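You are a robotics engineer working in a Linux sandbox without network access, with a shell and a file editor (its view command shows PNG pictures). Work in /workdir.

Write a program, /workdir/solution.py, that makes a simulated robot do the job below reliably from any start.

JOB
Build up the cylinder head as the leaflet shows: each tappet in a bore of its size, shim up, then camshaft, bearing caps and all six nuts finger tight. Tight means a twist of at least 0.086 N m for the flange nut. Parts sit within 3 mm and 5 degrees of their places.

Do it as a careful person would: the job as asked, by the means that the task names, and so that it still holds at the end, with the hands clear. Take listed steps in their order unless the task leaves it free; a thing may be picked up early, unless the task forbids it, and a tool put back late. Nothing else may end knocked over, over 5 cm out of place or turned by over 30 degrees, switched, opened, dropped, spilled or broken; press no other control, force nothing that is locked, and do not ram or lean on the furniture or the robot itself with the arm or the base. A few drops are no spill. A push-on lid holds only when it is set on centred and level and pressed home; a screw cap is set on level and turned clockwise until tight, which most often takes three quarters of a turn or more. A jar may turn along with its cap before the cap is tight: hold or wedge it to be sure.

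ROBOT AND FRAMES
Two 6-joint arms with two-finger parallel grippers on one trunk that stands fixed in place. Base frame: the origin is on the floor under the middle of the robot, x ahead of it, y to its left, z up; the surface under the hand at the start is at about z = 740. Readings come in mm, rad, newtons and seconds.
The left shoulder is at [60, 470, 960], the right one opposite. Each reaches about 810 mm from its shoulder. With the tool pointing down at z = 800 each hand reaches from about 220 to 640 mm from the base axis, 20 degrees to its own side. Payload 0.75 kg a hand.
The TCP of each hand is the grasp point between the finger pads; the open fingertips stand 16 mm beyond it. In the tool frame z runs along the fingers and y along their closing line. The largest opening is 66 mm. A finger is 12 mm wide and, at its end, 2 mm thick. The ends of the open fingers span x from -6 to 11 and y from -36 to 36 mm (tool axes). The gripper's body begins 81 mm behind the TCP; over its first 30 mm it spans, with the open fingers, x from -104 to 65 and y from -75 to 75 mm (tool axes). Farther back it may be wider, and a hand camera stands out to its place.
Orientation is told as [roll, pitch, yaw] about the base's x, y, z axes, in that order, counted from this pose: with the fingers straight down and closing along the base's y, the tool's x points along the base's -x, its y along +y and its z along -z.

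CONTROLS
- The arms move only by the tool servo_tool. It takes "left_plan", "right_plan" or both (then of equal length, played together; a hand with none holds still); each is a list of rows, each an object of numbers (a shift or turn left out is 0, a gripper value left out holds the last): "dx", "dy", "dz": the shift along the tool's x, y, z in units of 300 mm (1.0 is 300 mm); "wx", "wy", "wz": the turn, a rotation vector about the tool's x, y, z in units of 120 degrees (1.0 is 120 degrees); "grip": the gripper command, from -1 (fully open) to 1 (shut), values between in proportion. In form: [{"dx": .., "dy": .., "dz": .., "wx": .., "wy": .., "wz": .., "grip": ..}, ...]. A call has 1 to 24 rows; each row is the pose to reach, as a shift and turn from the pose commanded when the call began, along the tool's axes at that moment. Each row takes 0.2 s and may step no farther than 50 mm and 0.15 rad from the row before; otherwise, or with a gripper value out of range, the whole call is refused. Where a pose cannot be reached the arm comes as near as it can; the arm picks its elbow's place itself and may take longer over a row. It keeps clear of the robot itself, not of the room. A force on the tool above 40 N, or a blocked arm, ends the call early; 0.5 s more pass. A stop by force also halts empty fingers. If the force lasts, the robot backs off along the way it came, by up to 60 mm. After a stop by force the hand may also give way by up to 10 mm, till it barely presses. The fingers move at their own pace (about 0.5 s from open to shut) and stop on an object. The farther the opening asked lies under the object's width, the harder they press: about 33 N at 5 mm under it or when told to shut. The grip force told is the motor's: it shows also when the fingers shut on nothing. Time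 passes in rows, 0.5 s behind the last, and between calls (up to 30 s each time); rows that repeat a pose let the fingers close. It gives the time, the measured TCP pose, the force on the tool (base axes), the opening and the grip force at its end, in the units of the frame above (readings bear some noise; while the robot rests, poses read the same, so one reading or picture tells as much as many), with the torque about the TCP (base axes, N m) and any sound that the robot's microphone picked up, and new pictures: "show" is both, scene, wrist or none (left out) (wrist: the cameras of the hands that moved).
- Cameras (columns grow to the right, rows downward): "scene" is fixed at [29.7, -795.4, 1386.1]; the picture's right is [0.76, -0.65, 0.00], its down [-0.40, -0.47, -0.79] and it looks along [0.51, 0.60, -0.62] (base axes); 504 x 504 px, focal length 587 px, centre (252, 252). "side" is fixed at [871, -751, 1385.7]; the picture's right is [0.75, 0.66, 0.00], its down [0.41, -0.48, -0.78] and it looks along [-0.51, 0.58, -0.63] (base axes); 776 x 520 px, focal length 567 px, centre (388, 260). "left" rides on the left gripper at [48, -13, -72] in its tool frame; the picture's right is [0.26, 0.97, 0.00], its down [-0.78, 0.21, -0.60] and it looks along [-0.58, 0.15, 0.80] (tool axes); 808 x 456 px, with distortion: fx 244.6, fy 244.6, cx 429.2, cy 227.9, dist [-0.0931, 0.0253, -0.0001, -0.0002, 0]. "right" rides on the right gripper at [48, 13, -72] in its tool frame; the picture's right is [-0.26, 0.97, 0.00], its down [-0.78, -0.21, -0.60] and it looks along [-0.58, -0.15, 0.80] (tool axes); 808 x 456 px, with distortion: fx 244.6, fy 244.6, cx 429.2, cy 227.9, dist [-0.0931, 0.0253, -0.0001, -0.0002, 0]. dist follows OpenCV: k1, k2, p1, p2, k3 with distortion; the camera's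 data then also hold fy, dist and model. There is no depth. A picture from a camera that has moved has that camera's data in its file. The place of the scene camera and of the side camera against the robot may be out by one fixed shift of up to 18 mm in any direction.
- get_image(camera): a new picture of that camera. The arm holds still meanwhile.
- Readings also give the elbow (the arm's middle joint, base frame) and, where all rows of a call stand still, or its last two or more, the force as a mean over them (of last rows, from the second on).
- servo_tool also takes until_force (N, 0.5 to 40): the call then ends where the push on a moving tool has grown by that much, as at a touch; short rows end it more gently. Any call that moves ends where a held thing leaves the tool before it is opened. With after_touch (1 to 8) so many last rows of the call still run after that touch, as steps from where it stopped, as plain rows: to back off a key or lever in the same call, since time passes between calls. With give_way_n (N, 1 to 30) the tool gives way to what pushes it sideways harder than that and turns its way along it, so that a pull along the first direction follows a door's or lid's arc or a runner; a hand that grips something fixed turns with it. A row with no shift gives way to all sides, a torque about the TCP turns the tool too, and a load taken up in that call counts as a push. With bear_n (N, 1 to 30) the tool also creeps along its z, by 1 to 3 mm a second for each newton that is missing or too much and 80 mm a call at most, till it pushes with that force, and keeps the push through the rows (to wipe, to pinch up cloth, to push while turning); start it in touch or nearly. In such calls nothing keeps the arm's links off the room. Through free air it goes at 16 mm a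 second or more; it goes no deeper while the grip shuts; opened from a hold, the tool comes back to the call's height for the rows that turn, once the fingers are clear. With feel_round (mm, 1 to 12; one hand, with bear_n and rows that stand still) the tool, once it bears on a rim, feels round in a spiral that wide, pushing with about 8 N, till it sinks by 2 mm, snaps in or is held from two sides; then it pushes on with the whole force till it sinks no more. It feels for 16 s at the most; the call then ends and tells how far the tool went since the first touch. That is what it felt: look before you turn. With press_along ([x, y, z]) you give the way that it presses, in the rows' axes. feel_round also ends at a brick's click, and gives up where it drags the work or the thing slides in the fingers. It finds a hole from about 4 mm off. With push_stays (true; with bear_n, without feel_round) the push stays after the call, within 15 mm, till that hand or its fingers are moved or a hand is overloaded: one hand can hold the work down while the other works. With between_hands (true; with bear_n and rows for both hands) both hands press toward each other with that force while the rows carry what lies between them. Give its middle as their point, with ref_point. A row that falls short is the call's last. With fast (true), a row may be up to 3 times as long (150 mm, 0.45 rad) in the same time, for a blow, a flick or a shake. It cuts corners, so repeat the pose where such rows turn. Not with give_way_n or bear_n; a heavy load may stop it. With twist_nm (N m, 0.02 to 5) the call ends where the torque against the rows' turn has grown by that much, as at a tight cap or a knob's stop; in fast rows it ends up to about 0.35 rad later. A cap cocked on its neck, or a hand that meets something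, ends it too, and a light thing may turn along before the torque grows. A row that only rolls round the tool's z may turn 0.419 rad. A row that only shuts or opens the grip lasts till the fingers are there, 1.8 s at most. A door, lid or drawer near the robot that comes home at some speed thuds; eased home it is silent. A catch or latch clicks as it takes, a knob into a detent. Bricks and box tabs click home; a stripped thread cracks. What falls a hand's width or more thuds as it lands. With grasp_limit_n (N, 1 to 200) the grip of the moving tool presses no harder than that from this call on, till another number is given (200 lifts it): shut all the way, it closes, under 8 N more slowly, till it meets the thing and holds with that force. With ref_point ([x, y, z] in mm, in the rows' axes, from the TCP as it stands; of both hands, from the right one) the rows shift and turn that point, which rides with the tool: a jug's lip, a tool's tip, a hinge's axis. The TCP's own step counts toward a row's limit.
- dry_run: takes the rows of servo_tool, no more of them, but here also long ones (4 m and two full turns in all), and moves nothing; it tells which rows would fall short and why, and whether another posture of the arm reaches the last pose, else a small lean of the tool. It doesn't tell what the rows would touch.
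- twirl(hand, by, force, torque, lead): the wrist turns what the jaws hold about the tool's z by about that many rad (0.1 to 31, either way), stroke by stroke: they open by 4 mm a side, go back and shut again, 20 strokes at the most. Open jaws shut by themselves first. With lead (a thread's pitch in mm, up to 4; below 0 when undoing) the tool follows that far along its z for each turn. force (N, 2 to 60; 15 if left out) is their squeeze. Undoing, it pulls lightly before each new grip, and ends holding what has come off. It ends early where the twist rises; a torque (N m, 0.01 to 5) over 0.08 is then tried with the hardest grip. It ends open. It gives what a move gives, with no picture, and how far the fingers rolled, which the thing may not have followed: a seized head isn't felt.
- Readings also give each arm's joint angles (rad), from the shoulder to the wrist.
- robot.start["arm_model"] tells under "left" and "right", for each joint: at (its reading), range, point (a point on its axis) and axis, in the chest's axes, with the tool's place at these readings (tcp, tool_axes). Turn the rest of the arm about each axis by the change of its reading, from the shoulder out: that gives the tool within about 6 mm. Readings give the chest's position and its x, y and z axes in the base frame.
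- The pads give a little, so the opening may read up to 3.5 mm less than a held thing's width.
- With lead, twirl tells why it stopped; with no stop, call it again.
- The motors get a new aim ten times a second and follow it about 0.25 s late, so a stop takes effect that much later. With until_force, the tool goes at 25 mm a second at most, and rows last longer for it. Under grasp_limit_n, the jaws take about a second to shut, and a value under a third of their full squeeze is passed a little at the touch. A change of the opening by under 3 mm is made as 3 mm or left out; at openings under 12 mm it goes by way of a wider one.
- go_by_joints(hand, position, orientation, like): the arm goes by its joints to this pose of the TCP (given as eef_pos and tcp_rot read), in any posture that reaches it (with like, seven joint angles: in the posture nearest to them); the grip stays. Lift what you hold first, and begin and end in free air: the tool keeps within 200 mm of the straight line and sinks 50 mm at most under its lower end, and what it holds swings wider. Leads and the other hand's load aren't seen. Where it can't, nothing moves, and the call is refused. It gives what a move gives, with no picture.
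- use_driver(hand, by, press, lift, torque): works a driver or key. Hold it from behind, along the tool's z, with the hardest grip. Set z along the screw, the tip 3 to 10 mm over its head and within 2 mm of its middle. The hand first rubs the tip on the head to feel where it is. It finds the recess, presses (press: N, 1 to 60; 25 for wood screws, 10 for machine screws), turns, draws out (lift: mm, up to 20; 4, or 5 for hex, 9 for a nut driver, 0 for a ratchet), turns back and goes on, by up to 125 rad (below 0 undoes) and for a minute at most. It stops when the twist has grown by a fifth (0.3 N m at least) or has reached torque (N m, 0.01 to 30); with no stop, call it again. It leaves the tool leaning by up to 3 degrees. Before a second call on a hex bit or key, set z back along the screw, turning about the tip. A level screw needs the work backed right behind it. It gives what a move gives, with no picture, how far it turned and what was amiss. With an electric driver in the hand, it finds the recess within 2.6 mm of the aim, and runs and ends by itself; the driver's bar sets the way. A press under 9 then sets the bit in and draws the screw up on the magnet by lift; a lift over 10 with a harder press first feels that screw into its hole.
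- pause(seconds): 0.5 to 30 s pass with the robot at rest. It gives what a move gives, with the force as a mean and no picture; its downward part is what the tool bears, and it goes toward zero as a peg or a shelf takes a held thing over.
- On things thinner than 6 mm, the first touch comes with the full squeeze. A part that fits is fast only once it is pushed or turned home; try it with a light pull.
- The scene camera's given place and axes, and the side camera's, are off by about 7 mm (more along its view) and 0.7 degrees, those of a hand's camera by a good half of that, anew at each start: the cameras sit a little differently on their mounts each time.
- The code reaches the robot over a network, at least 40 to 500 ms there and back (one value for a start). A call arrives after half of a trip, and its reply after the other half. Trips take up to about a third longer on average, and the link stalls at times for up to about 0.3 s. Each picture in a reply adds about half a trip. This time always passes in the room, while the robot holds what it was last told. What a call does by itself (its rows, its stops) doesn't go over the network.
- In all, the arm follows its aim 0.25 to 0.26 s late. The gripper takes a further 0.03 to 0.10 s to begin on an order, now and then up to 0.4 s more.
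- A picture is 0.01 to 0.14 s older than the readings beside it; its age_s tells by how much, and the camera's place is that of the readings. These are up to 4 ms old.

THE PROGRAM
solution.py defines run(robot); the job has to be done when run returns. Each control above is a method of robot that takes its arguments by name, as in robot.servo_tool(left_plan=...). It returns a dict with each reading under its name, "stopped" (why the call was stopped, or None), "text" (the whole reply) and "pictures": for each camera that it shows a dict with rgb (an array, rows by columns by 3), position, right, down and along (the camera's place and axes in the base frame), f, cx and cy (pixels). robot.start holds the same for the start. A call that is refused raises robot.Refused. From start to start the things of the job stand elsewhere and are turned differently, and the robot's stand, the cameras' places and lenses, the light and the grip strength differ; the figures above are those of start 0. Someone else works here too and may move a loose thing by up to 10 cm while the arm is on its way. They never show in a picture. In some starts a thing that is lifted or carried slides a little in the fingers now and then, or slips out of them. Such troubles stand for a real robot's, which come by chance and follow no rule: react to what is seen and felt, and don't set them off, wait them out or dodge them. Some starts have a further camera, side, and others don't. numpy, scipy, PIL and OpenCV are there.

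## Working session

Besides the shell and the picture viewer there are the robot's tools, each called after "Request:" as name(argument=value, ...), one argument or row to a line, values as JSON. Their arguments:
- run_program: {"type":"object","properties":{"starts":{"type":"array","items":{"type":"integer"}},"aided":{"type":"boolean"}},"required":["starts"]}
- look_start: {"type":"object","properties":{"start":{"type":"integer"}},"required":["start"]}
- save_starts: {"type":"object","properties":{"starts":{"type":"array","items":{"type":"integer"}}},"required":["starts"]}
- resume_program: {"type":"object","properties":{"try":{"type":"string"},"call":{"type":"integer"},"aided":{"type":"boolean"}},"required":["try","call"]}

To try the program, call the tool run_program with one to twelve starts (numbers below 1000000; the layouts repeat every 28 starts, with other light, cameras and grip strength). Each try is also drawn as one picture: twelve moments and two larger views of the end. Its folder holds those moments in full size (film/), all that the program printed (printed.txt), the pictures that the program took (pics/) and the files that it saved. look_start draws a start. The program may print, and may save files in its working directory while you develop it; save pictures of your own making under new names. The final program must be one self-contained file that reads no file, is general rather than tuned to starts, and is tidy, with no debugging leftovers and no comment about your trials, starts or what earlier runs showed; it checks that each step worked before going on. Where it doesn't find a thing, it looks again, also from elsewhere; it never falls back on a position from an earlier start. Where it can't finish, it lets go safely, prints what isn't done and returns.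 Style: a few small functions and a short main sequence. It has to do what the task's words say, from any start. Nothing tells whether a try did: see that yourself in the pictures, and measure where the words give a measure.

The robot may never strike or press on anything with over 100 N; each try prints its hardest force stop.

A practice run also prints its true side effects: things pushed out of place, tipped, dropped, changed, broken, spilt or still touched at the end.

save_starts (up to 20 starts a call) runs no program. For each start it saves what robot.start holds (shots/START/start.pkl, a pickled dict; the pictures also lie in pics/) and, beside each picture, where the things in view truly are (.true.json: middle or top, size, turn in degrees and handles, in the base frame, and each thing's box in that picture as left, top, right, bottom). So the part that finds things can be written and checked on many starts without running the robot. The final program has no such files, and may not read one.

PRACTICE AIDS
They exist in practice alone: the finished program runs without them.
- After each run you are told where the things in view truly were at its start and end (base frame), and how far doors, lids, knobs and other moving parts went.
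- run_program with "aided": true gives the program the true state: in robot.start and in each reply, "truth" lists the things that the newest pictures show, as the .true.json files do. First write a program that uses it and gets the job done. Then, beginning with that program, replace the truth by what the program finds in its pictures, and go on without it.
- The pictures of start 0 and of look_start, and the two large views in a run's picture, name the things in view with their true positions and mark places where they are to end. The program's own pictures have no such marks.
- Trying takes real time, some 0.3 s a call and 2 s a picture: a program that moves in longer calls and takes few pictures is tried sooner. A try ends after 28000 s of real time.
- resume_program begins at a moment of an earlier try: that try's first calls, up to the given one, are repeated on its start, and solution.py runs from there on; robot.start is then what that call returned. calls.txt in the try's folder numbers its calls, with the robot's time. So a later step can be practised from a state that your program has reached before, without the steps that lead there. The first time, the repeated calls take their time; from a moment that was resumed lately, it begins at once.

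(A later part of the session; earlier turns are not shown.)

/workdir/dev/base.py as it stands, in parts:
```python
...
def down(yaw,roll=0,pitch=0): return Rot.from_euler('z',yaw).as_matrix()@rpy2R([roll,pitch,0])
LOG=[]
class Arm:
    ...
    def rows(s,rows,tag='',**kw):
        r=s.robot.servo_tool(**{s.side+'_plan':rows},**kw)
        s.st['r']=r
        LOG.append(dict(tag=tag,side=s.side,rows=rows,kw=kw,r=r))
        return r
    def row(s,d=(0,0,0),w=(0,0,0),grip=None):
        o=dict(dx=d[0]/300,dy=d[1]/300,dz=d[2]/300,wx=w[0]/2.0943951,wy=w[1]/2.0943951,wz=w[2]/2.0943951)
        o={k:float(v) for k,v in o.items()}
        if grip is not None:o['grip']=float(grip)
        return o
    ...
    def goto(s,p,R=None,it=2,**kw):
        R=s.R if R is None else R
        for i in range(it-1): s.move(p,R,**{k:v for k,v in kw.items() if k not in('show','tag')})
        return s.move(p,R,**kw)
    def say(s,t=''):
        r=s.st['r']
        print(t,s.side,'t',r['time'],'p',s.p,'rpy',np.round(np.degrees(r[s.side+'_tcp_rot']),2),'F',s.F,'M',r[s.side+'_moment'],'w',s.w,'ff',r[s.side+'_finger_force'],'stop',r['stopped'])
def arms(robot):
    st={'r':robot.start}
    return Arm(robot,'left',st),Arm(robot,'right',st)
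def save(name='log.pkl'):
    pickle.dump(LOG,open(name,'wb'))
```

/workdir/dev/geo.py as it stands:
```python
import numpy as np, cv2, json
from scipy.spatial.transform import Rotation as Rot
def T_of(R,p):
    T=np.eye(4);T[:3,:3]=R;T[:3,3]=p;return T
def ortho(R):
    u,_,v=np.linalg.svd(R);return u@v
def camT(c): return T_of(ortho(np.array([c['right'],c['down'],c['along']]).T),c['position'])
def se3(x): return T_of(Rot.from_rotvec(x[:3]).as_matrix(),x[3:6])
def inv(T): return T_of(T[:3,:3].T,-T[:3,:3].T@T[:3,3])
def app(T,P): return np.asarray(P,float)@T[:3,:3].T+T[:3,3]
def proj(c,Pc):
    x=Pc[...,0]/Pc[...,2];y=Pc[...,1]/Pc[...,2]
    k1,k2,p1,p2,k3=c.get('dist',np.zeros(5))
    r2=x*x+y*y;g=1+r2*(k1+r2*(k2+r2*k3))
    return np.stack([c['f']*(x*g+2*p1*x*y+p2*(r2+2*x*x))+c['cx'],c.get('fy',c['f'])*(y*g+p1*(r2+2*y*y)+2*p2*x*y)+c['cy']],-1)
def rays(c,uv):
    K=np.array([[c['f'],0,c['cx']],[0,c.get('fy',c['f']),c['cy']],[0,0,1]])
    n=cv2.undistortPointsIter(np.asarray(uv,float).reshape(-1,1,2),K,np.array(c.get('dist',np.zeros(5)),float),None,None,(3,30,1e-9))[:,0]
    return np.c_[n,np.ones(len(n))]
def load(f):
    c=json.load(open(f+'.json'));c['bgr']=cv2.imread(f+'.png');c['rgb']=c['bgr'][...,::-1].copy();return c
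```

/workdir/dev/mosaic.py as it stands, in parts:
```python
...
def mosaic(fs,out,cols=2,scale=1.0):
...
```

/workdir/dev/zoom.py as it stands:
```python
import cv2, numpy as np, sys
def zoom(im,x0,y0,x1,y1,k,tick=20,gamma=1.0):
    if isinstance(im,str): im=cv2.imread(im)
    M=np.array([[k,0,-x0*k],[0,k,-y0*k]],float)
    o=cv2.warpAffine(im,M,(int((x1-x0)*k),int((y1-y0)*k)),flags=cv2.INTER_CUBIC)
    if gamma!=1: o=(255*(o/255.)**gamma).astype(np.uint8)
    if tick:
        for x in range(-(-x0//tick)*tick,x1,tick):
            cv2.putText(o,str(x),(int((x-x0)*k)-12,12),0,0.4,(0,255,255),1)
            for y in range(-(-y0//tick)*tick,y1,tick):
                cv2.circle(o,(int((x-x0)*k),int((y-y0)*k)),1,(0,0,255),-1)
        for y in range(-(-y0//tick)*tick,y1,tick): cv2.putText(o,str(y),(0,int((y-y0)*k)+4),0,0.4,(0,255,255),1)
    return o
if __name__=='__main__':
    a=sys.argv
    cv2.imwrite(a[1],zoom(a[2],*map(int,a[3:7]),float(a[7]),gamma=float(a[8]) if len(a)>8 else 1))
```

```bash
cd /workdir; cat > dev/vis.py <<'E'
from geo import *
from scipy import ndimage
EX,EY,EZ=np.eye(3)
class Shape:
    """Edge samples (point, tangent, inward way, face normal, sign) with the solids that hide them."""
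    def __init__(s):
        s.rows=[];s.boxes=[];s.rods=[];s.pits=[];s.outl=[]
    def line(s,a,b,inward,normal,sign,gap=3.0,n=None):
        a,b=np.array(a,float),np.array(b,float)
        n=n or max(2,int(np.linalg.norm(b-a)/gap))
        for t in (np.arange(n)+.5)/n: s.rows.append(np.r_[a+t*(b-a),(b-a)/np.linalg.norm(b-a),inward,normal,sign])
    def ring(s,c,r,sign,n=32,axis=EZ):
        e1=np.cross(axis,EY if abs(axis[1])<.9 else EX);e2=np.cross(axis,e1)
        for a in np.arange(n)*2*np.pi/n:
            d=e1*np.cos(a)+e2*np.sin(a)
            s.rows.append(np.r_[c+r*d,np.cross(axis,d),-d,axis,sign])
    def rod(s,a,b,r,sign,n=8,ends=(8,8),solid=True):
        a,b=np.array(a,float),np.array(b,float)
        if solid: s.rods.append((a,b,r))
        if n: s.outl.append((a,b,r,sign,n,ends))
    def samples(s,eye):
        out=[np.array(s.rows).reshape(-1,13)]
        for a,b,r,sign,n,ends in s.outl:
            ax=(b-a)/np.linalg.norm(b-a);v=eye-a;h=v@ax;v=v-h*ax;d=max(np.linalg.norm(v),1e-6);e1=v/d;e2=np.cross(ax,e1)
            lim=np.arccos(min(r/d,1))
            for side in (-1,1):
                nrm=e1*np.cos(lim)+side*e2*np.sin(lim)
                t=((np.arange(n)+.5)/n)[:,None]
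                out.append(np.c_[a+t*(b-a)+r*nrm,np.tile(np.r_[ax,-nrm,e1,sign],(n,1))])
            for c,m,seen in ((a,ends[0],h<0),(b,ends[1],h>np.linalg.norm(b-a))):
                if not m: continue
                t=(np.arange(m)+.5)/m*2-1
                ang=(np.pi+t*(np.pi-lim) if seen else t*lim)[:,None]
                nrm=e1*np.cos(ang)+e2*np.sin(ang)
                inward=-nrm if seen else np.tile((a+b)/2-c,(m,1))/np.linalg.norm((b-a)/2)
                out.append(np.c_[c+r*nrm,np.cross(ax,nrm),inward,np.tile(np.r_[(eye-c)/np.linalg.norm(eye-c),sign],(m,1))])
        return np.vstack(out)
    def hides(s,P,eye):
        d=eye-P;L=np.linalg.norm(d,axis=1);d=d/L[:,None];d[np.abs(d)<1e-9]=1e-9
        hid=np.zeros(len(P),bool);inpit=hid.copy()
        for c,r in s.pits:
            t=(c[2]-P[:,2])/d[:,2]
            m=(np.hypot(*(P[:,:2]-c[:2]).T)<r+.1)&(t>0.01)
            hid|=m&(np.hypot(*(P[:,:2]+t[:,None]*d[:,:2]-c[:2]).T)>r-1);inpit|=m
        for i,(lo,hi) in enumerate(s.boxes):
            t0,t1=(lo+.3-P)/d,(hi-.3-P)/d
            a,b=np.minimum(t0,t1).max(1),np.maximum(t0,t1).min(1)
            hid|=(b>np.maximum(a,0))&(a<L)&~(inpit&(i==0))
        for a,b,r in s.rods:
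            H=np.linalg.norm(b-a);ax=(b-a)/H;q=P-a;qa,da=q@ax,d@ax+1e-9
            t0,t1=(.3-qa)/da,(H-.3-qa)/da
            lo,hi=np.maximum(np.minimum(t0,t1),0),np.minimum(np.maximum(t0,t1),L)
            q=q-qa[:,None]*ax;e=d-da[:,None]*ax
            t=np.clip(-(q*e).sum(1)/((e*e).sum(1)+1e-9),lo,hi)
            hid|=(hi>lo)&(np.linalg.norm(q+t[:,None]*e,axis=1)<r-.3)
        return hid
def visible(shape,T,c,others=(),mask=None,S=None):
    eye=inv(T)[:3,3];S=shape.samples(eye) if S is None else S
    v=eye-S[:,:3];ok=(v*S[:,9:12]).sum(1)>0.08*np.linalg.norm(v,axis=1)
    Pc=app(T,S[:,:3]);ok&=(Pc[:,2]>15)&(np.hypot(Pc[:,0],Pc[:,1])<2.1*Pc[:,2])
    Pc[~ok]=[0,0,1]
    uv=proj(c,Pc);h,w=c['rgb'].shape[:2]
    ok&=(uv[:,0]>3)&(uv[:,0]<w-4)&(uv[:,1]>3)&(uv[:,1]<h-4)
    ok&=~shape.hides(S[:,:3],eye)
    for sh,To in others: ok&=~sh.hides(app(inv(To),Pc),inv(To)[:3,3])
    if mask is not None:
        i=np.clip(uv.round().astype(int),0,[w-1,h-1]);ok&=~mask[i[:,1],i[:,0]]
    return S,ok
def image_edges(S,T,c):
    uv=proj(c,app(T,S[:,:3]))
    t=proj(c,app(T,S[:,:3]+.1*S[:,3:6]))-uv;d=proj(c,app(T,S[:,:3]+.1*S[:,6:9]))-uv
    n=np.c_[-t[:,1],t[:,0]];n/=np.linalg.norm(n,axis=1)[:,None]+1e-12
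    return uv,n*np.where((n*d).sum(1)*np.where(S[:,12]<0,-1,1)<0,-1,1)[:,None]
def gray(c):
    if 'gray' not in c: c['gray']=cv2.GaussianBlur(c['rgb'].astype(np.float32)@np.float32([.45,.45,.1]),(0,0),.6)
    return c['gray']
def seek(g,uv,n,signed,reach,least=4):
    k=np.arange(-reach-1,reach+1.01,.5,dtype=np.float32);t=np.c_[-n[:,1],n[:,0]]
    prof=0
    for o in (-1,0,1):
        q=((uv+o*t)[:,None]+k[None,:,None]*n[:,None]).astype(np.float32)
        prof=prof+cv2.remap(g,q[...,0],q[...,1],cv2.INTER_LINEAR,borderMode=cv2.BORDER_REPLICATE)/3
    d=prof[:,2:]-prof[:,:-2];d=np.where(signed[:,None],d,np.abs(d));k=k[1:-1]
    peak=(d[:,1:-1]>=d[:,2:])&(d[:,1:-1]>d[:,:-2])&(d[:,1:-1]>least)
    sc=np.where(peak,np.sqrt(np.abs(d[:,1:-1]))*np.exp(-.7*(k[1:-1]/reach)**2),0)
    j=sc.argmax(1)+1;i=np.arange(len(j));a,b,c=d[i,j-1],d[i,j],d[i,j+1]
    off=k[j]+.25*np.clip((a-c)/np.minimum(a-2*b+c,-1e-6),-1,1)
    return off,np.where(sc.max(1)>0,b,0)
def best_shift(c,uv,n,signed,span,blur=1.5,step=2):
    key=('grad',blur)
    if key not in c:
        g=cv2.GaussianBlur(gray(c),(0,0),blur);G=np.dstack([cv2.Sobel(g,-1,1,0),cv2.Sobel(g,-1,0,1)])*(blur/3.2)
        c[key]=np.pad(G/(np.linalg.norm(G,axis=2,keepdims=True)+25),((200,200),(200,200),(0,0)))
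    G=c[key];sc=0
    for (x,y),m,s in zip(uv.round().astype(int)+200,n.astype(np.float32),signed):
        v=G[y-span:y+span+1:step,x-span:x+span+1:step]@m
        sc=sc+(v*np.abs(v) if s else .5*v*v)
    j=np.unravel_index(sc.argmax(),sc.shape)
    return np.array(j[::-1])*step-span,sc.max()
def draw(c,shape,T,im=None,others=(),mask=None,k=1,col=(0,0,255)):
    im=cv2.resize(c['rgb'][...,::-1],None,fx=k,fy=k,interpolation=cv2.INTER_CUBIC) if im is None else im
    S,ok=visible(shape,T,c,others,mask)
    if ok.any():
        uv,n=image_edges(S[ok],T,c)
        for p in uv: cv2.circle(im,tuple((((p+.5)*k-.5)*16).round().astype(int).tolist()),12 if k<2 else 20,col,-1,cv2.LINE_AA,4)
    return im
def finger_mask_img(c):
    m=(c['rgb'].max(2)<50).astype(np.uint8)
    m=cv2.morphologyEx(m,cv2.MORPH_OPEN,np.ones((15,15),np.uint8))
    lab,n=ndimage.label(m);keep=np.unique(lab[-1]);m=np.isin(lab,keep[keep>0])
    return cv2.dilate(m.astype(np.uint8),np.ones((11,11),np.uint8))>0
E
cat > dev/headfit.py <<'E'
from vis import *
from scipy.optimize import least_squares
import pickle
par=dict(P=90.7,Bl=25.8,Bs=25.8,S=22.7,zs=26.7,zt=59,zb=-16,L=142.5,W=58.2,zr=3.8,F=108.1,b=8.9,Fv=72.2,zf=-59,rl=17,rs=14.5,rd=8.5,rt=4,hw=8,hl=31,rb=5.5,rj=12,Wi=51.5)
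def head(p):
    globals().update(p);s=Shape()
    s.boxes.append((np.array([-L,-W,-70]),np.array([L,W,0])))
    for e in (-1,1):
        s.line([e*L,-50,0],[e*L,50,0],-e*EX,EZ,1,n=24)
        s.line([-L,e*W,zr],[L,e*W,zr],-e*EY,EZ,1,n=50)
        s.boxes.append((np.array([-L,min(e*W,e*Wi),0]),np.array([L,max(e*W,e*Wi),zr])))
        for f in (-1,1):
            s.line([f*L,e*Wi,zr],[f*L,e*W,zr],-f*EX,EZ,1,n=2)
            for g in (-1,1): s.ring(np.array([f*F+g*b,e*Fv,zf]),rb,1,n=8)
    for u in (-P,0,P):
        for du,r in ((Bl,rl),(-Bs,rs)):
            c=np.array([u+du,0,0]);s.ring(c,r,-1,n=32);s.ring(c+zb*EZ,rd,-1,n=20);s.pits.append((c,r))
        s.boxes.append((np.array([u-hw,-hl,0]),np.array([u+hw,hl,zs-rj])))
        for e in (-1,1):
            s.boxes.append((np.array([u-hw,min(e*hl,e*rj*.8),0]),np.array([u+hw,max(e*hl,e*rj*.8),zs])))
            s.rod([u,e*S,zs],[u,e*S,zt],rt,-1,n=8,ends=(4,6))
            s.line([u+e*hw,-hl,0],[u+e*hw,hl,0],EZ,e*EX,-1,n=12)
            s.line([u-hw,e*hl,0],[u+hw,e*hl,0],EZ,e*EY,-1,n=4)
            s.line([u-hw,e*hl,zs],[u+hw,e*hl,zs],-EZ,e*EY,-1,n=4)
            s.line([u-hw,e*rj,zs],[u+hw,e*rj,zs],e*EY,EZ,1,n=4)
            for f in (-1,1):
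                s.line([u+e*hw,f*rj,zs],[u+e*hw,f*hl,zs],-EZ,e*EX,-1,n=5)
                s.line([u+e*hw,f*hl,0],[u+e*hw,f*hl,zs],-f*EY,e*EX,0,n=5)
    return s
def track(c,shape,T,mask=None,reaches=(10,6,4,3,2,2),others=()):
    for reach in reaches:
        S,ok=visible(shape,T,c,others,mask);S=S[ok]
        if len(S)<20: return T,0,0
        uv,n=image_edges(S,T,c);off,st=seek(gray(c),uv,n,S[:,12]!=0,reach)
        J=np.stack([((proj(c,app(se3(d*1e-4)@T,S[:,:3]))-uv)*n).sum(1)*1e4 for d in np.eye(6)],1)
        w0=np.minimum(st/20,1);x=np.zeros(6)
        for it in range(6):
            w=w0/(1+((off-J@x)/(reach/4))**2)
            x=np.linalg.solve(J.T@(w[:,None]*J)+np.diag([300]*3+[.02]*3),J.T@(w*off))
        T=se3(x)@T
    good=(st>0)&(np.abs(off-J@x)<1)
    return T,good.mean(),good.sum()
def coarse(c,shape,T,span=40,mask=None,rolls=(-.05,0,.05),scales=(.92,1,1.08)):
    best=(-1,T)
    for r in rolls:
        for k in scales:
            T2=se3(np.r_[0,0,r,0,0,0])@T;T2[2,3]+=(k-1)*np.linalg.norm(T[:3,3])
            S,ok=visible(shape,T2,c,(),mask);S=S[ok][::2]
            if len(S)<10: continue
            uv,n=image_edges(S,T2,c);d,sc=best_shift(c,uv,n,S[:,12]!=0,span)
            if sc>best[0]:
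                m=np.median(uv,0);a,b_=rays(c,[m,m+d]);z=np.median(app(T2,S[:,:3])[:,2])
                T2[:3,3]+=(b_-a)*z;best=(sc,T2)
    return best[1]
if __name__=='__main__':
    from mosaic import mosaic
    H=T_of(Rot.from_euler('z',1.595).as_matrix(),[496.4,-160.7,828.4])
    ks='003 006 008 011 013 016 018 021 023 026 028 031 034 036 039 041 044 052'.split()
    cs=[load(f'runs/005_start0/pics/{k}_right') for k in ks];sh=head(par);Ts=[];ims=[]
    for k,c in zip(ks,cs):
        c['mask']=finger_mask_img(c)
        T=coarse(c,sh,inv(camT(c))@H,mask=c['mask'])
        T,q,n=track(c,sh,T,c['mask']);Ts.append(T);print(k,round(q,2),n);c['q']=q
        ims.append(draw(c,sh,T,mask=c['mask']))
    mosaic(ims,'tmp/a.png',3,.8)
    pickle.dump((cs,Ts),open('tmp/hf.pkl','wb'))
E
time python3 dev/headfit.py
```

```text
003 0.85 478
006 0.68 395
008 0.61 324
011 0.81 317
013 0.78 344
016 0.88 404
018 0.71 393
021 0.72 382
023 0.72 297
026 0.73 334
028 0.77 259
031 0.87 613
034 0.74 300
036 0.78 237
039 0.59 189
041 0.68 258
044 0.71 385
052 0.6 215
real	0m3.912s
user	0m3.185s
sys	0m0.817s
```

View /workdir/tmp/a.png

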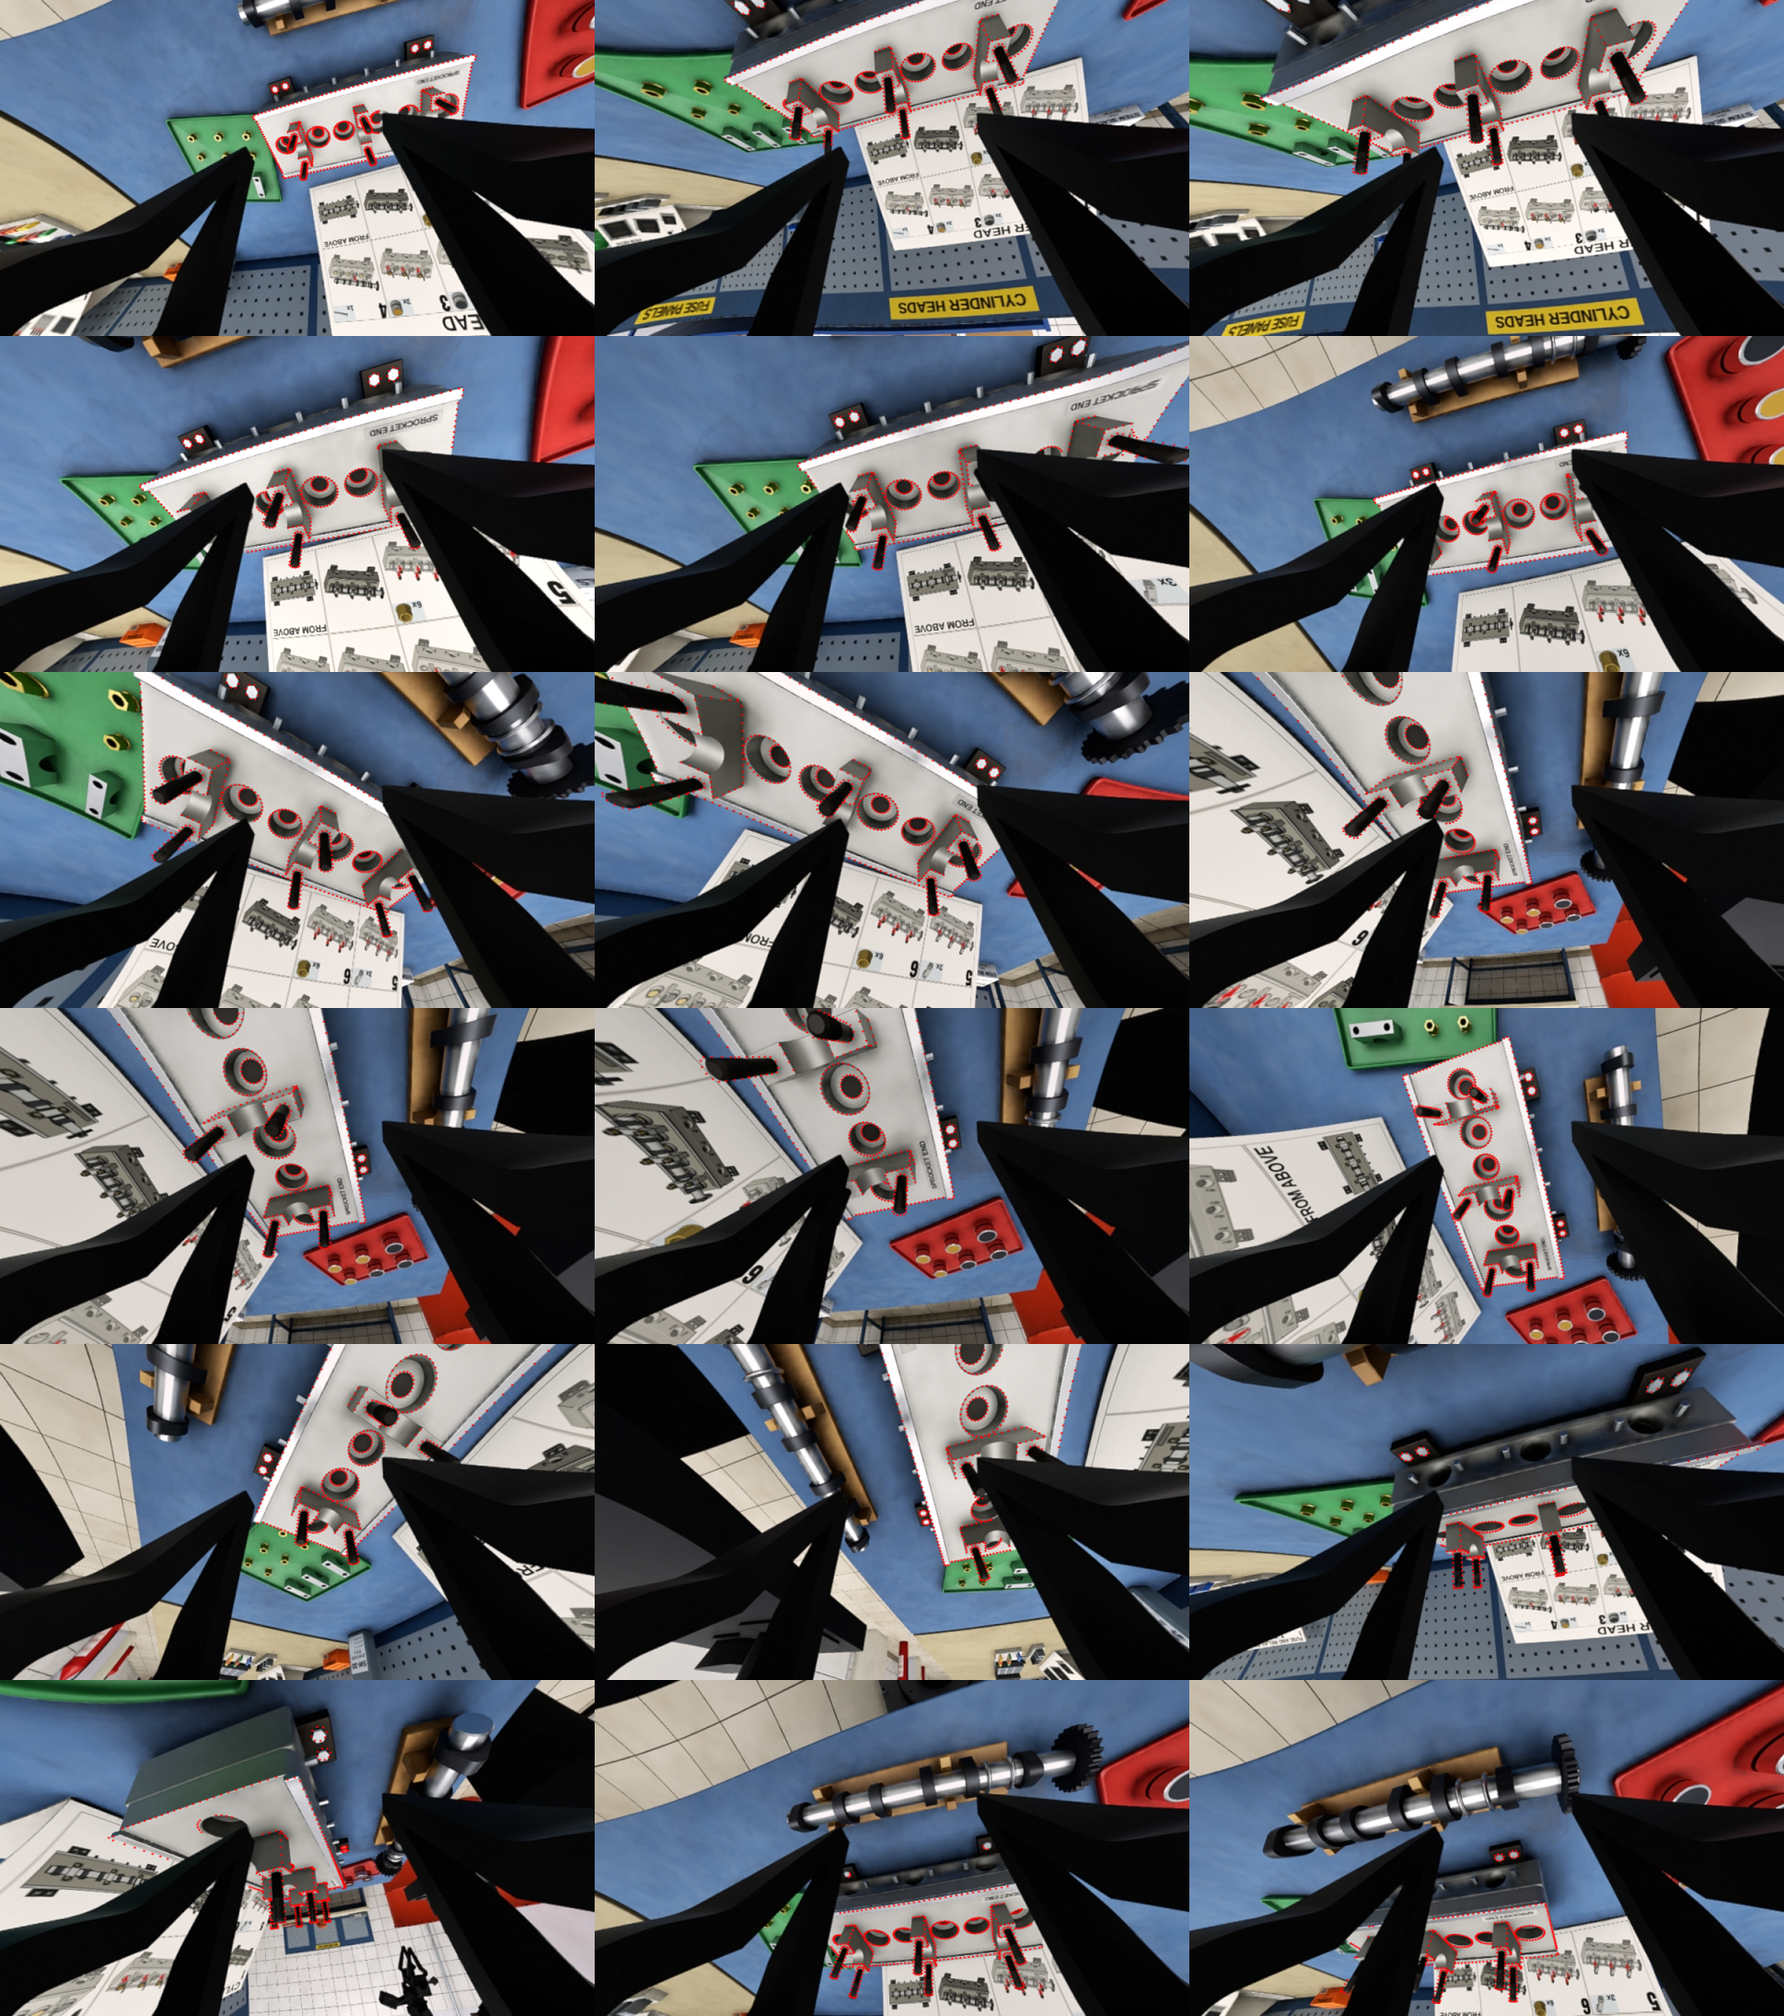

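```bash
cd /workdir; cat > dev/bundle.py <<'E'
from vis import *
def bundle(build,par,free,cs,Ts,iters=(3,2,2,2,2),intr=(),others=None,fixpose=False,verbose=True):
    par=dict(par);Ts=list(Ts);di=dict(f=0.,cx=0.,cy=0.,k1=0.,k2=0.)
    def cam(c,d):
        o={k:c[k] for k in c};o['f']=c['f']+d['f'];o['fy']=c.get('fy',c['f'])+d['f'];o['cx']=c['cx']+d['cx'];o['cy']=c['cy']+d['cy'];o['dist']=np.array(c.get('dist',np.zeros(5)))+[d['k1'],d['k2'],0,0,0];return o
    for reach in iters:
        sh=build(par);shs=[build({**par,k:par[k]+1e-3}) for k in free];nf=len(free)+len(intr)
        Js=[];offs=[];ws=[]
        for i,(c0,T) in enumerate(zip(cs,Ts)):
            gray(c0);c=cam(c0,di)
            S,ok=visible(sh,T,c,others[i] if others else (),c.get('mask'));S=S[ok]
            uv,n=image_edges(S,T,c);off,st=seek(gray(c),uv,n,S[:,12]!=0,reach)
            J=np.zeros((len(S),nf+6*len(cs)));eye=inv(T)[:3,3]
            for j,s2 in enumerate(shs):
                S2=s2.samples(eye)
                if len(S2)==len(ok): J[:,j]=((proj(c,app(T,S2[ok][:,:3]))-uv)*n).sum(1)*1e3
            for j,k in enumerate(intr): J[:,len(free)+j]=((proj(cam(c0,{**di,k:di[k]+1e-4}),app(T,S[:,:3]))-uv)*n).sum(1)*1e4
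            if not fixpose: J[:,nf+6*i:nf+6*i+6]=np.stack([((proj(c,app(se3(d*1e-4)@T,S[:,:3]))-uv)*n).sum(1)*1e4 for d in np.eye(6)],1)
            Js.append(J);offs.append(off);ws.append(np.minimum(st/20,1))
        J=np.vstack(Js);off=np.concatenate(offs);w0=np.concatenate(ws);x=np.zeros(J.shape[1])
        for it in range(6):
            w=w0/(1+((off-J@x)/(reach/4))**2)
            x=np.linalg.solve(J.T@(w[:,None]*J)+np.diag([.05]*len(free)+[1e-3]*len(intr)+([30]*3+[.01]*3)*len(cs)),J.T@(w*off))
        for j,k in enumerate(free):par[k]+=x[j]
        for j,k in enumerate(intr):di[k]+=x[len(free)+j]
        Ts=[se3(x[nf+6*i:nf+6*i+6])@T for i,T in enumerate(Ts)]
        r=np.abs(off-J@x)[w0>0]
        if verbose: print(reach,'med',np.median(r).round(3),'inl',(r<.7).mean().round(3))
    print({k:round(float(v),2) for k,v in par.items()},{k:round(float(di[k]),4) for k in intr})
    return par,Ts
E
cat > tmp/t.py <<'E'
import sys;sys.path.insert(0,'dev')
from headfit import *
from bundle import bundle
cs,Ts=pickle.load(open('tmp/hf.pkl','rb'))
p=dict(par);p['P']=90
free=[k for k in p if k not in('P','Wi')]
p2,T2=bundle(head,p,free,cs,Ts,iters=(6,4,3,3,2,2,2))
p3,T3=bundle(head,p2,free,cs,T2,iters=(2,2,2),intr=('f','cx','cy','k1','k2'))
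for c,T in zip(cs,T2):
    H=camT(c)@T;print(H[:3,3].round(1),np.degrees(Rot.from_matrix(H[:3,:3]).as_euler('xyz')).round(2))
pickle.dump((p2,cs,T2),open('tmp/hf2.pkl','wb'))
from zoom import zoom
im=draw(cs[10],head(p2),T2[10],k=4,mask=cs[10]['mask'])
cv2.imwrite('tmp/a.png',im[0:1200,560:2080])
E
python3 tmp/t.py
```

```text
6 med 0.288 inl 0.809
4 med 0.278 inl 0.827
3 med 0.268 inl 0.835
3 med 0.267 inl 0.835
2 med 0.248 inl 0.849
2 med 0.244 inl 0.852
2 med 0.246 inl 0.853
{'P': 90.0, 'Bl': 25.52, 'Bs': 25.63, 'S': 22.48, 'zs': 28.24, 'zt': 59.99, 'zb': -14.96, 'L': 143.1, 'W': 58.3, 'zr': 4.17, 'F': 107.75, 'b': 8.8, 'Fv': 72.42, 'zf': -57.47, 'rl': 16.54, 'rs': 14.33, 'rd': 8.21, 'rt': 3.57, 'hw': 7.57, 'hl': 31.02, 'rb': 4.78, 'rj': 11.97, 'Wi': 51.5} {}
2 med 0.239 inl 0.854
2 med 0.241 inl 0.853
2 med 0.24 inl 0.853
{'P': 90.0, 'Bl': 25.54, 'Bs': 25.57, 'S': 22.49, 'zs': 28.29, 'zt': 59.98, 'zb': -14.88, 'L': 143.16, 'W': 58.32, 'zr': 4.14, 'F': 107.87, 'b': 8.81, 'Fv': 72.45, 'zf': -57.46, 'rl': 16.55, 'rs': 14.29, 'rd': 8.2, 'rt': 3.57, 'hw': 7.56, 'hl': 31.02, 'rb': 4.79, 'rj': 11.96, 'Wi': 51.5} {'f': 0.3849, 'cx': -0.5075, 'cy': -0.8897, 'k1': -0.0012, 'k2': 0.0008}
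[ 490.4 -151.7  831.3] [-0.41 -1.38 91.33]
[ 482.7 -154.1  822. ] [ 0.39 -0.4  91.44]
[ 483.4 -154.9  821. ] [ 0.44 -0.43 91.37]
[ 492.2 -152.8  827. ] [-0.32 -1.34 91.21]
[ 491.4 -155.1  829.3] [-0.45 -1.39 91.13]
[ 497.3 -150.8  828.3] [-0.3  -1.94 91.16]
[ 492.7 -159.5  828.3] [-0.44 -1.38 91.16]
[ 493.8 -157.9  826.7] [-0.3  -1.37 91.28]
[ 497.3 -162.6  828. ] [-0.62 -1.35 90.78]
[ 497.8 -161.   827.6] [-0.35 -1.37 91.2 ]
[ 498.4 -159.9  826.5] [-0.31 -1.33 91.29]
[ 494.9 -156.8  829.3] [ 0.26 -1.43 91.5 ]
[ 494.3 -151.1  829.1] [-0.47 -1.31 91.1 ]
[ 499.  -147.8  827.9] [-0.32 -1.42 91.19]
[ 480.6 -154.9  820.8] [ 0.26 -0.72 91.52]
[ 499.6 -175.8  825. ] [-1.64 -0.17 90.1 ]
[ 491.3 -150.1  827.8] [-0.16 -1.64 90.98]
[ 490.5 -149.   822.8] [-7.000e-02 -1.300e+00  9.113e+01]
```

View /workdir/tmp/a.png

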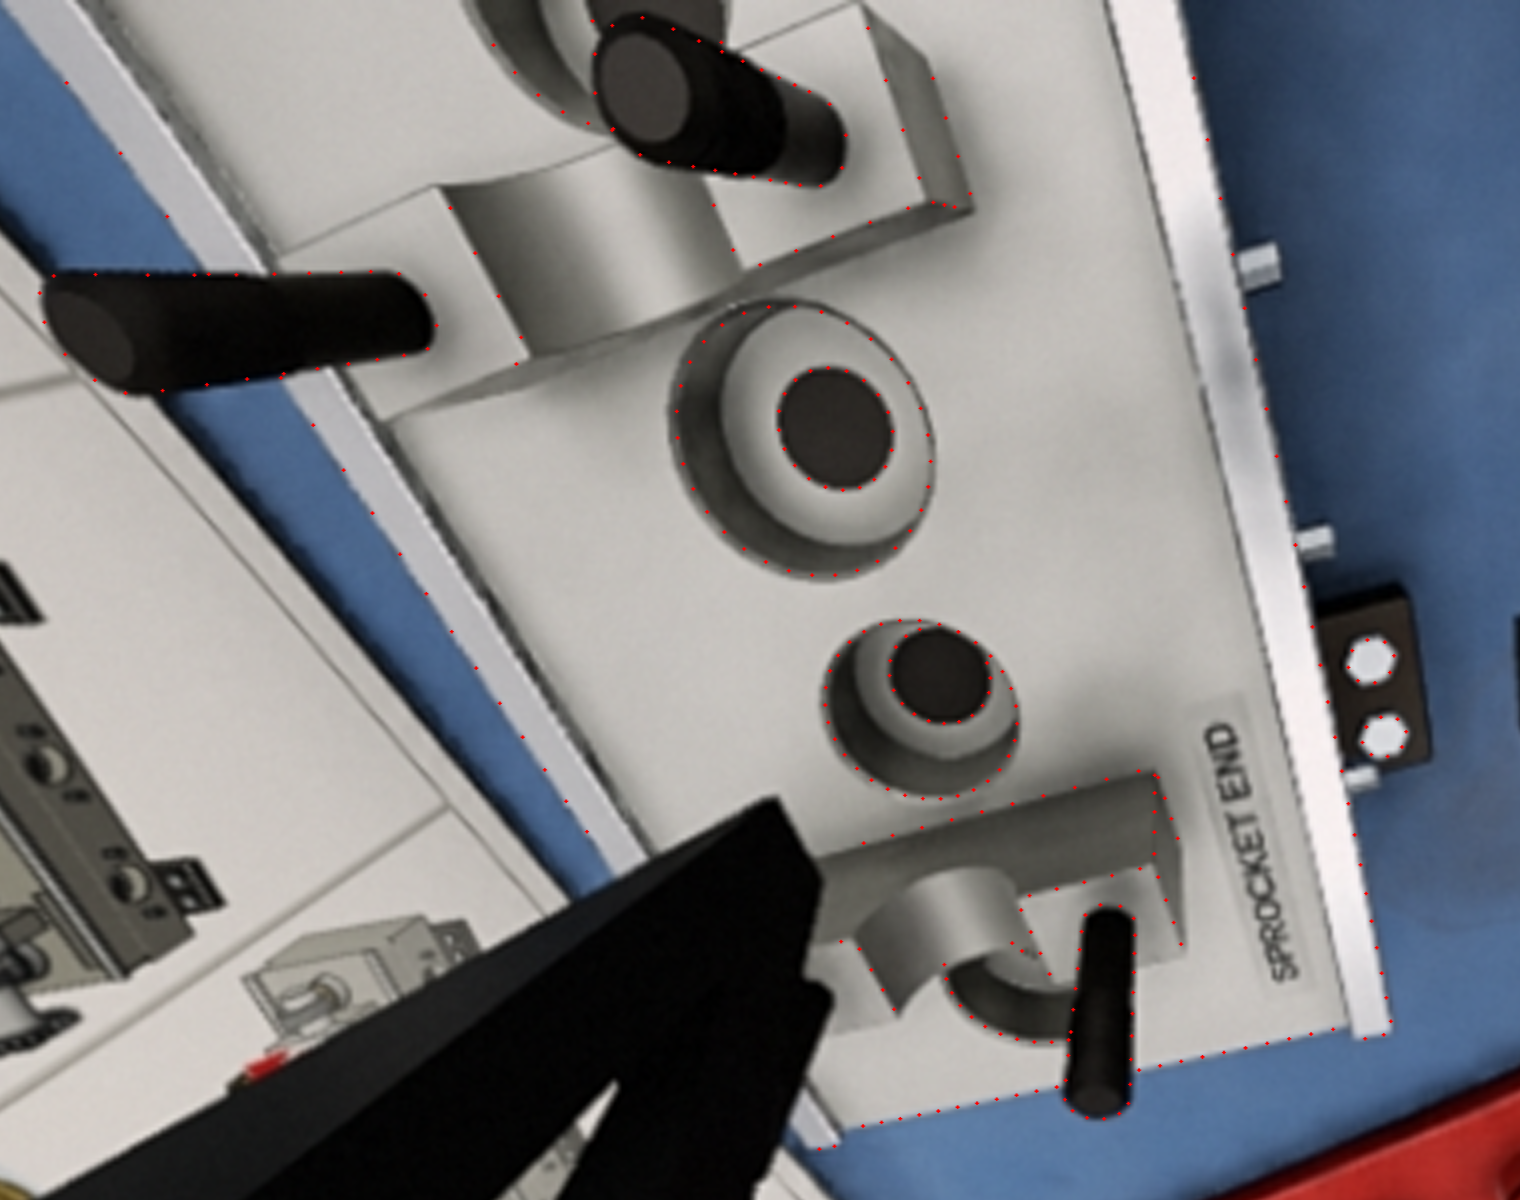

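```bash
cd /workdir; cat > dev/layouts.py <<'E'
from headfit import *
import glob
p,_,_=pickle.load(open('tmp/hf2.pkl','rb'))
p={k:v*92/90 for k,v in p.items()};sh=head(p)
def search(c,shape,z,xs,ys,yaws,blur=2.0):
    g=cv2.GaussianBlur(gray(c),(0,0),blur);G=np.dstack([cv2.Sobel(g,-1,1,0),cv2.Sobel(g,-1,0,1)])*(blur/3.2)
    G=G/(np.linalg.norm(G,axis=2,keepdims=True)+25);h,w=g.shape
    C=inv(camT(c));best=(-1,None)
    XY=np.stack(np.meshgrid(xs,ys),-1).reshape(-1,2);D=np.c_[XY-XY.mean(0),np.zeros(len(XY))]@C[:3,:3].T
    for yaw in yaws:
        H=T_of(Rot.from_euler('z',yaw).as_matrix(),np.r_[XY.mean(0),z])
        S,ok=visible(shape,C@H,c);S=S[ok&(S[:,12]!=0)][::3];uv,n=image_edges(S,C@H,c)
        q=proj(c,app(C@H,S[:,:3])[None]+D[:,None]).round().astype(int)
        v=(G[np.clip(q[...,1],0,h-1),np.clip(q[...,0],0,w-1)]*n).sum(2);sc=(v*np.abs(v)).mean(1)
        if sc.max()>best[0]: H[:2,3]=XY[sc.argmax()];best=(sc.max(),H)
    return best
out={}
for s in range(28):
    res=[]
    for cam in ('scene','side'):
        c=load(f'shots/{s}/pics/000_{cam}')
        sc,H=search(c,sh,811,np.arange(360,680,5.),np.arange(-220,160,5.),np.radians(np.arange(75,106,3)))
        T,q,n=track(c,sh,inv(camT(c))@H,reaches=(3,2,2));H2=camT(c)@T
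        res.append((q,sc,H[0,3],H[1,3],np.degrees(np.arctan2(H2[1,0],H2[0,0]))))
    th={}
    for f in glob.glob(f'shots/{s}/pics/*.true.json'):
        for t in json.load(open(f))['things']: th[(t['name'],tuple(t['centre']))]=t
    q,sc,x,y,yaw=max(res)
    if abs(res[0][2]-res[1][2])<30 and abs(res[0][3]-res[1][3])<30: x,y=(res[0][2]+res[1][2])/2,(res[0][3]+res[1][3])/2
    H=T_of(Rot.from_euler('z',np.radians(yaw)).as_matrix(),[x,y,811]);out[s]=(H,list(th.values()))
    st=app(H,[[u,v,0] for u in(-92,0,92) for v in (23,-23)])
    dR=np.hypot(st[:,0]-60,st[:,1]+470);dL=np.hypot(st[:,0]-60,st[:,1]-470)
    f=lambda n,sy:[int(np.hypot(t['centre'][0]-60,t['centre'][1]-sy)) for t in th.values() if n in t['name']]
    print(s,np.round([r[0] for r in res],2),int(x),int(y),int(yaw),'R',dR.astype(int),'L',dL.astype(int),'tapL',max(f('tappet',470)),'cam R/L',f('cams',-470),f('cams',470),'capR',max(f('cap',-470)))
pickle.dump(out,open('tmp/layouts.pkl','wb'))
E
time python3 dev/layouts.py
```

```text
0 [0.96 0.98] 512 -160 90 R [482 523 529 567 587 622] L [840 864 762 789 688 717] tapL 544 cam R/L [442] [652] capR 555
1 [0.92 0.98] 402 -115 90 R [414 450 477 509 549 577] L [748 769 666 689 587 613] tapL 480 cam R/L [580] [784] capR 391
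2 [0.9  0.49] 447 -37 90 R [499 533 565 596 638 665] L [702 726 624 652 552 583] tapL 448 cam R/L [484] [565] capR 502
3 [0.98 0.5 ] 520 -102 89 R [515 555 571 606 635 667] L [794 821 720 749 650 682] tapL 513 cam R/L [444] [682] capR 500
4 [0.95 0.66] 447 5 90 R [529 562 598 627 673 699] L [666 692 591 620 521 553] tapL 517 cam R/L [455] [815] capR 492
5 [0.96 0.99] 510 -105 89 R [506 545 561 597 625 657] L [791 817 716 744 644 676] tapL 603 cam R/L [450] [626] capR 508
6 [0.96 0.59] 545 -40 89 R [572 610 631 665 697 728] L [758 787 688 719 623 657] tapL 684 cam R/L [536] [594] capR 549
7 [0.95 0.94] 512 40 89 R [598 632 666 697 740 767] L [675 705 607 641 547 584] tapL 429 cam R/L [613] [509] capR 552
8 [0.94 0.99] 545 -65 90 R [558 596 614 649 678 710] L [778 807 706 737 640 673] tapL 564 cam R/L [490] [641] capR 595
9 [0.73 0.53] 467 -127 89 R [458 497 515 550 580 612] L [788 812 710 736 635 664] tapL 564 cam R/L [460] [573] capR 390
10 [0.93 0.97] 505 27 90 R [585 619 652 683 724 752] L [681 710 611 643 548 584] tapL 532 cam R/L [586] [495] capR 568
11 [0.9  0.97] 600 -125 89 R [575 617 621 660 677 712] L [859 888 788 819 721 755] tapL 609 cam R/L [531] [709] capR 576
12 [0.95 0.96] 600 -22 89 R [627 665 683 719 747 779] L [780 811 713 748 654 691] tapL 582 cam R/L [592] [583] capR 644
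13 [0.97 0.98] 550 -55 90 R [568 606 624 659 688 721] L [774 802 702 733 636 670] tapL 562 cam R/L [493] [648] capR 500
14 [0.93 0.69] 615 -80 90 R [610 650 659 697 717 752] L [834 864 765 797 701 736] tapL 682 cam R/L [547] [652] capR 493
15 [0.95 0.57] 505 30 90 R [587 621 654 685 726 754] L [680 709 609 642 546 582] tapL 539 cam R/L [589] [518] capR 550
16 [0.95 0.41] 562 -112 89 R [547 588 598 635 657 691] L [827 854 754 784 686 719] tapL 561 cam R/L [486] [672] capR 497
17 [0.95 0.47] 490 -10 89 R [548 582 614 645 686 714] L [701 729 629 660 562 597] tapL 503 cam R/L [547] [544] capR 455
18 [0.98 0.96] 565 10 90 R [618 655 680 713 747 778] L [732 763 666 700 606 643] tapL 607 cam R/L [525] [580] capR 599
19 [0.56 0.41] 455 -65 89 R [485 521 550 581 621 649] L [728 753 651 679 578 609] tapL 455 cam R/L [472] [571] capR 524
20 [0.97 0.99] 510 -97 89 R [510 549 566 602 630 662] L [785 811 710 738 639 670] tapL 516 cam R/L [486] [610] capR 457
21 [0.97 0.92] 597 35 89 R [659 695 721 754 788 819] L [736 769 673 709 618 657] tapL 643 cam R/L [625] [614] capR 590
22 [0.94 0.36] 457 -122 90 R [453 492 510 545 577 608] L [780 803 700 726 625 653] tapL 580 cam R/L [430] [614] capR 506
23 [0.97 0.95] 592 -75 90 R [593 633 644 681 703 738] L [816 845 746 778 681 715] tapL 686 cam R/L [536] [670] capR 595
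24 [0.97 0.97] 432 -155 89 R [414 453 470 505 537 567] L [797 818 715 739 637 664] tapL 556 cam R/L [387] [662] capR 460
25 [0.95 0.98] 605 -20 89 R [632 671 689 724 752 785] L [781 813 715 750 656 693] tapL 651 cam R/L [600] [593] capR 644
26 [0.76 0.55] 462 -67 90 R [490 526 553 585 623 652] L [735 759 658 685 585 615] tapL 473 cam R/L [463] [594] capR 455
27 [0.92 0.94] 602 -15 90 R [634 672 690 725 753 786] L [776 808 710 744 651 688] tapL 559 cam R/L [623] [591] capR 631
real	0m49.877s
user	0m44.646s
sys	0m4.918s
```

```bash
cd /workdir; cat > solution.py <<'E'
import sys,os; sys.path.insert(0,'/workdir/dev')
from base import *
def run(robot):
    L,R=arms(robot)
    t=time.time()
    # own fingers at several openings, against the bench
    R.goto([330,-560,880],down(np.radians(-20),0,np.radians(30)))
    for g in (-1,-.5,0,.3,.6,1):
        R.rows([R.row(grip=g)]*3,show='wrist',tag='open');R.say()
    print('rt',time.time()-t,R.st['r']['time'])
    L.goto([330,480,880],down(np.radians(0),0,np.radians(30)))
    for g in (-1,-.5,0,.3,.6,1):
        L.rows([L.row(grip=g)]*3,show='wrist',tag='open');L.say()
    print('rt',time.time()-t,R.st['r']['time'])
    L.rows([L.row(grip=-1)]*3)
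    R.goto([330,-400,1000],down(0),grip=0.6)
    R.goto([330,-130,960],down(0))
    L.goto([330,300,1000],down(0))
    L.goto([330,200,1040],down(np.radians(-90),0,np.radians(-54)))
    L.goto([330,30,1040],down(np.radians(-90),0,np.radians(-54)),show='wrist');L.say()
    for yaw in (0,45,90,135,180):
        R.goto([330,-130,960],down(np.radians(yaw)));R.say()
        r=robot.get_image(camera='left');LOG.append(dict(tag='look',r=r,pose=R.st['r']))
    print(r.keys())
    print('rt',time.time()-t,R.st['r']['time'])
    robot.pause(seconds=20)
    print('rt',time.time()-t)
    R.goto([330,-330,960],down(np.radians(90)))
    R.goto([330,-330,960],down(np.radians(0)))
    R.goto([500,-470,900],down(np.radians(0)))
    for x in (600,630,640,645,650,655,660,665,670):
        r=R.goto([x,-470,900],down(0));R.say();print(r['right_joint angles'],[(k,v) for k,v in r.items() if 'reach' in k])
    print(robot.dry_run(right_plan=[R.row((-50,0,0))])['text'])
    save()
E
```

```text
(no output)
```

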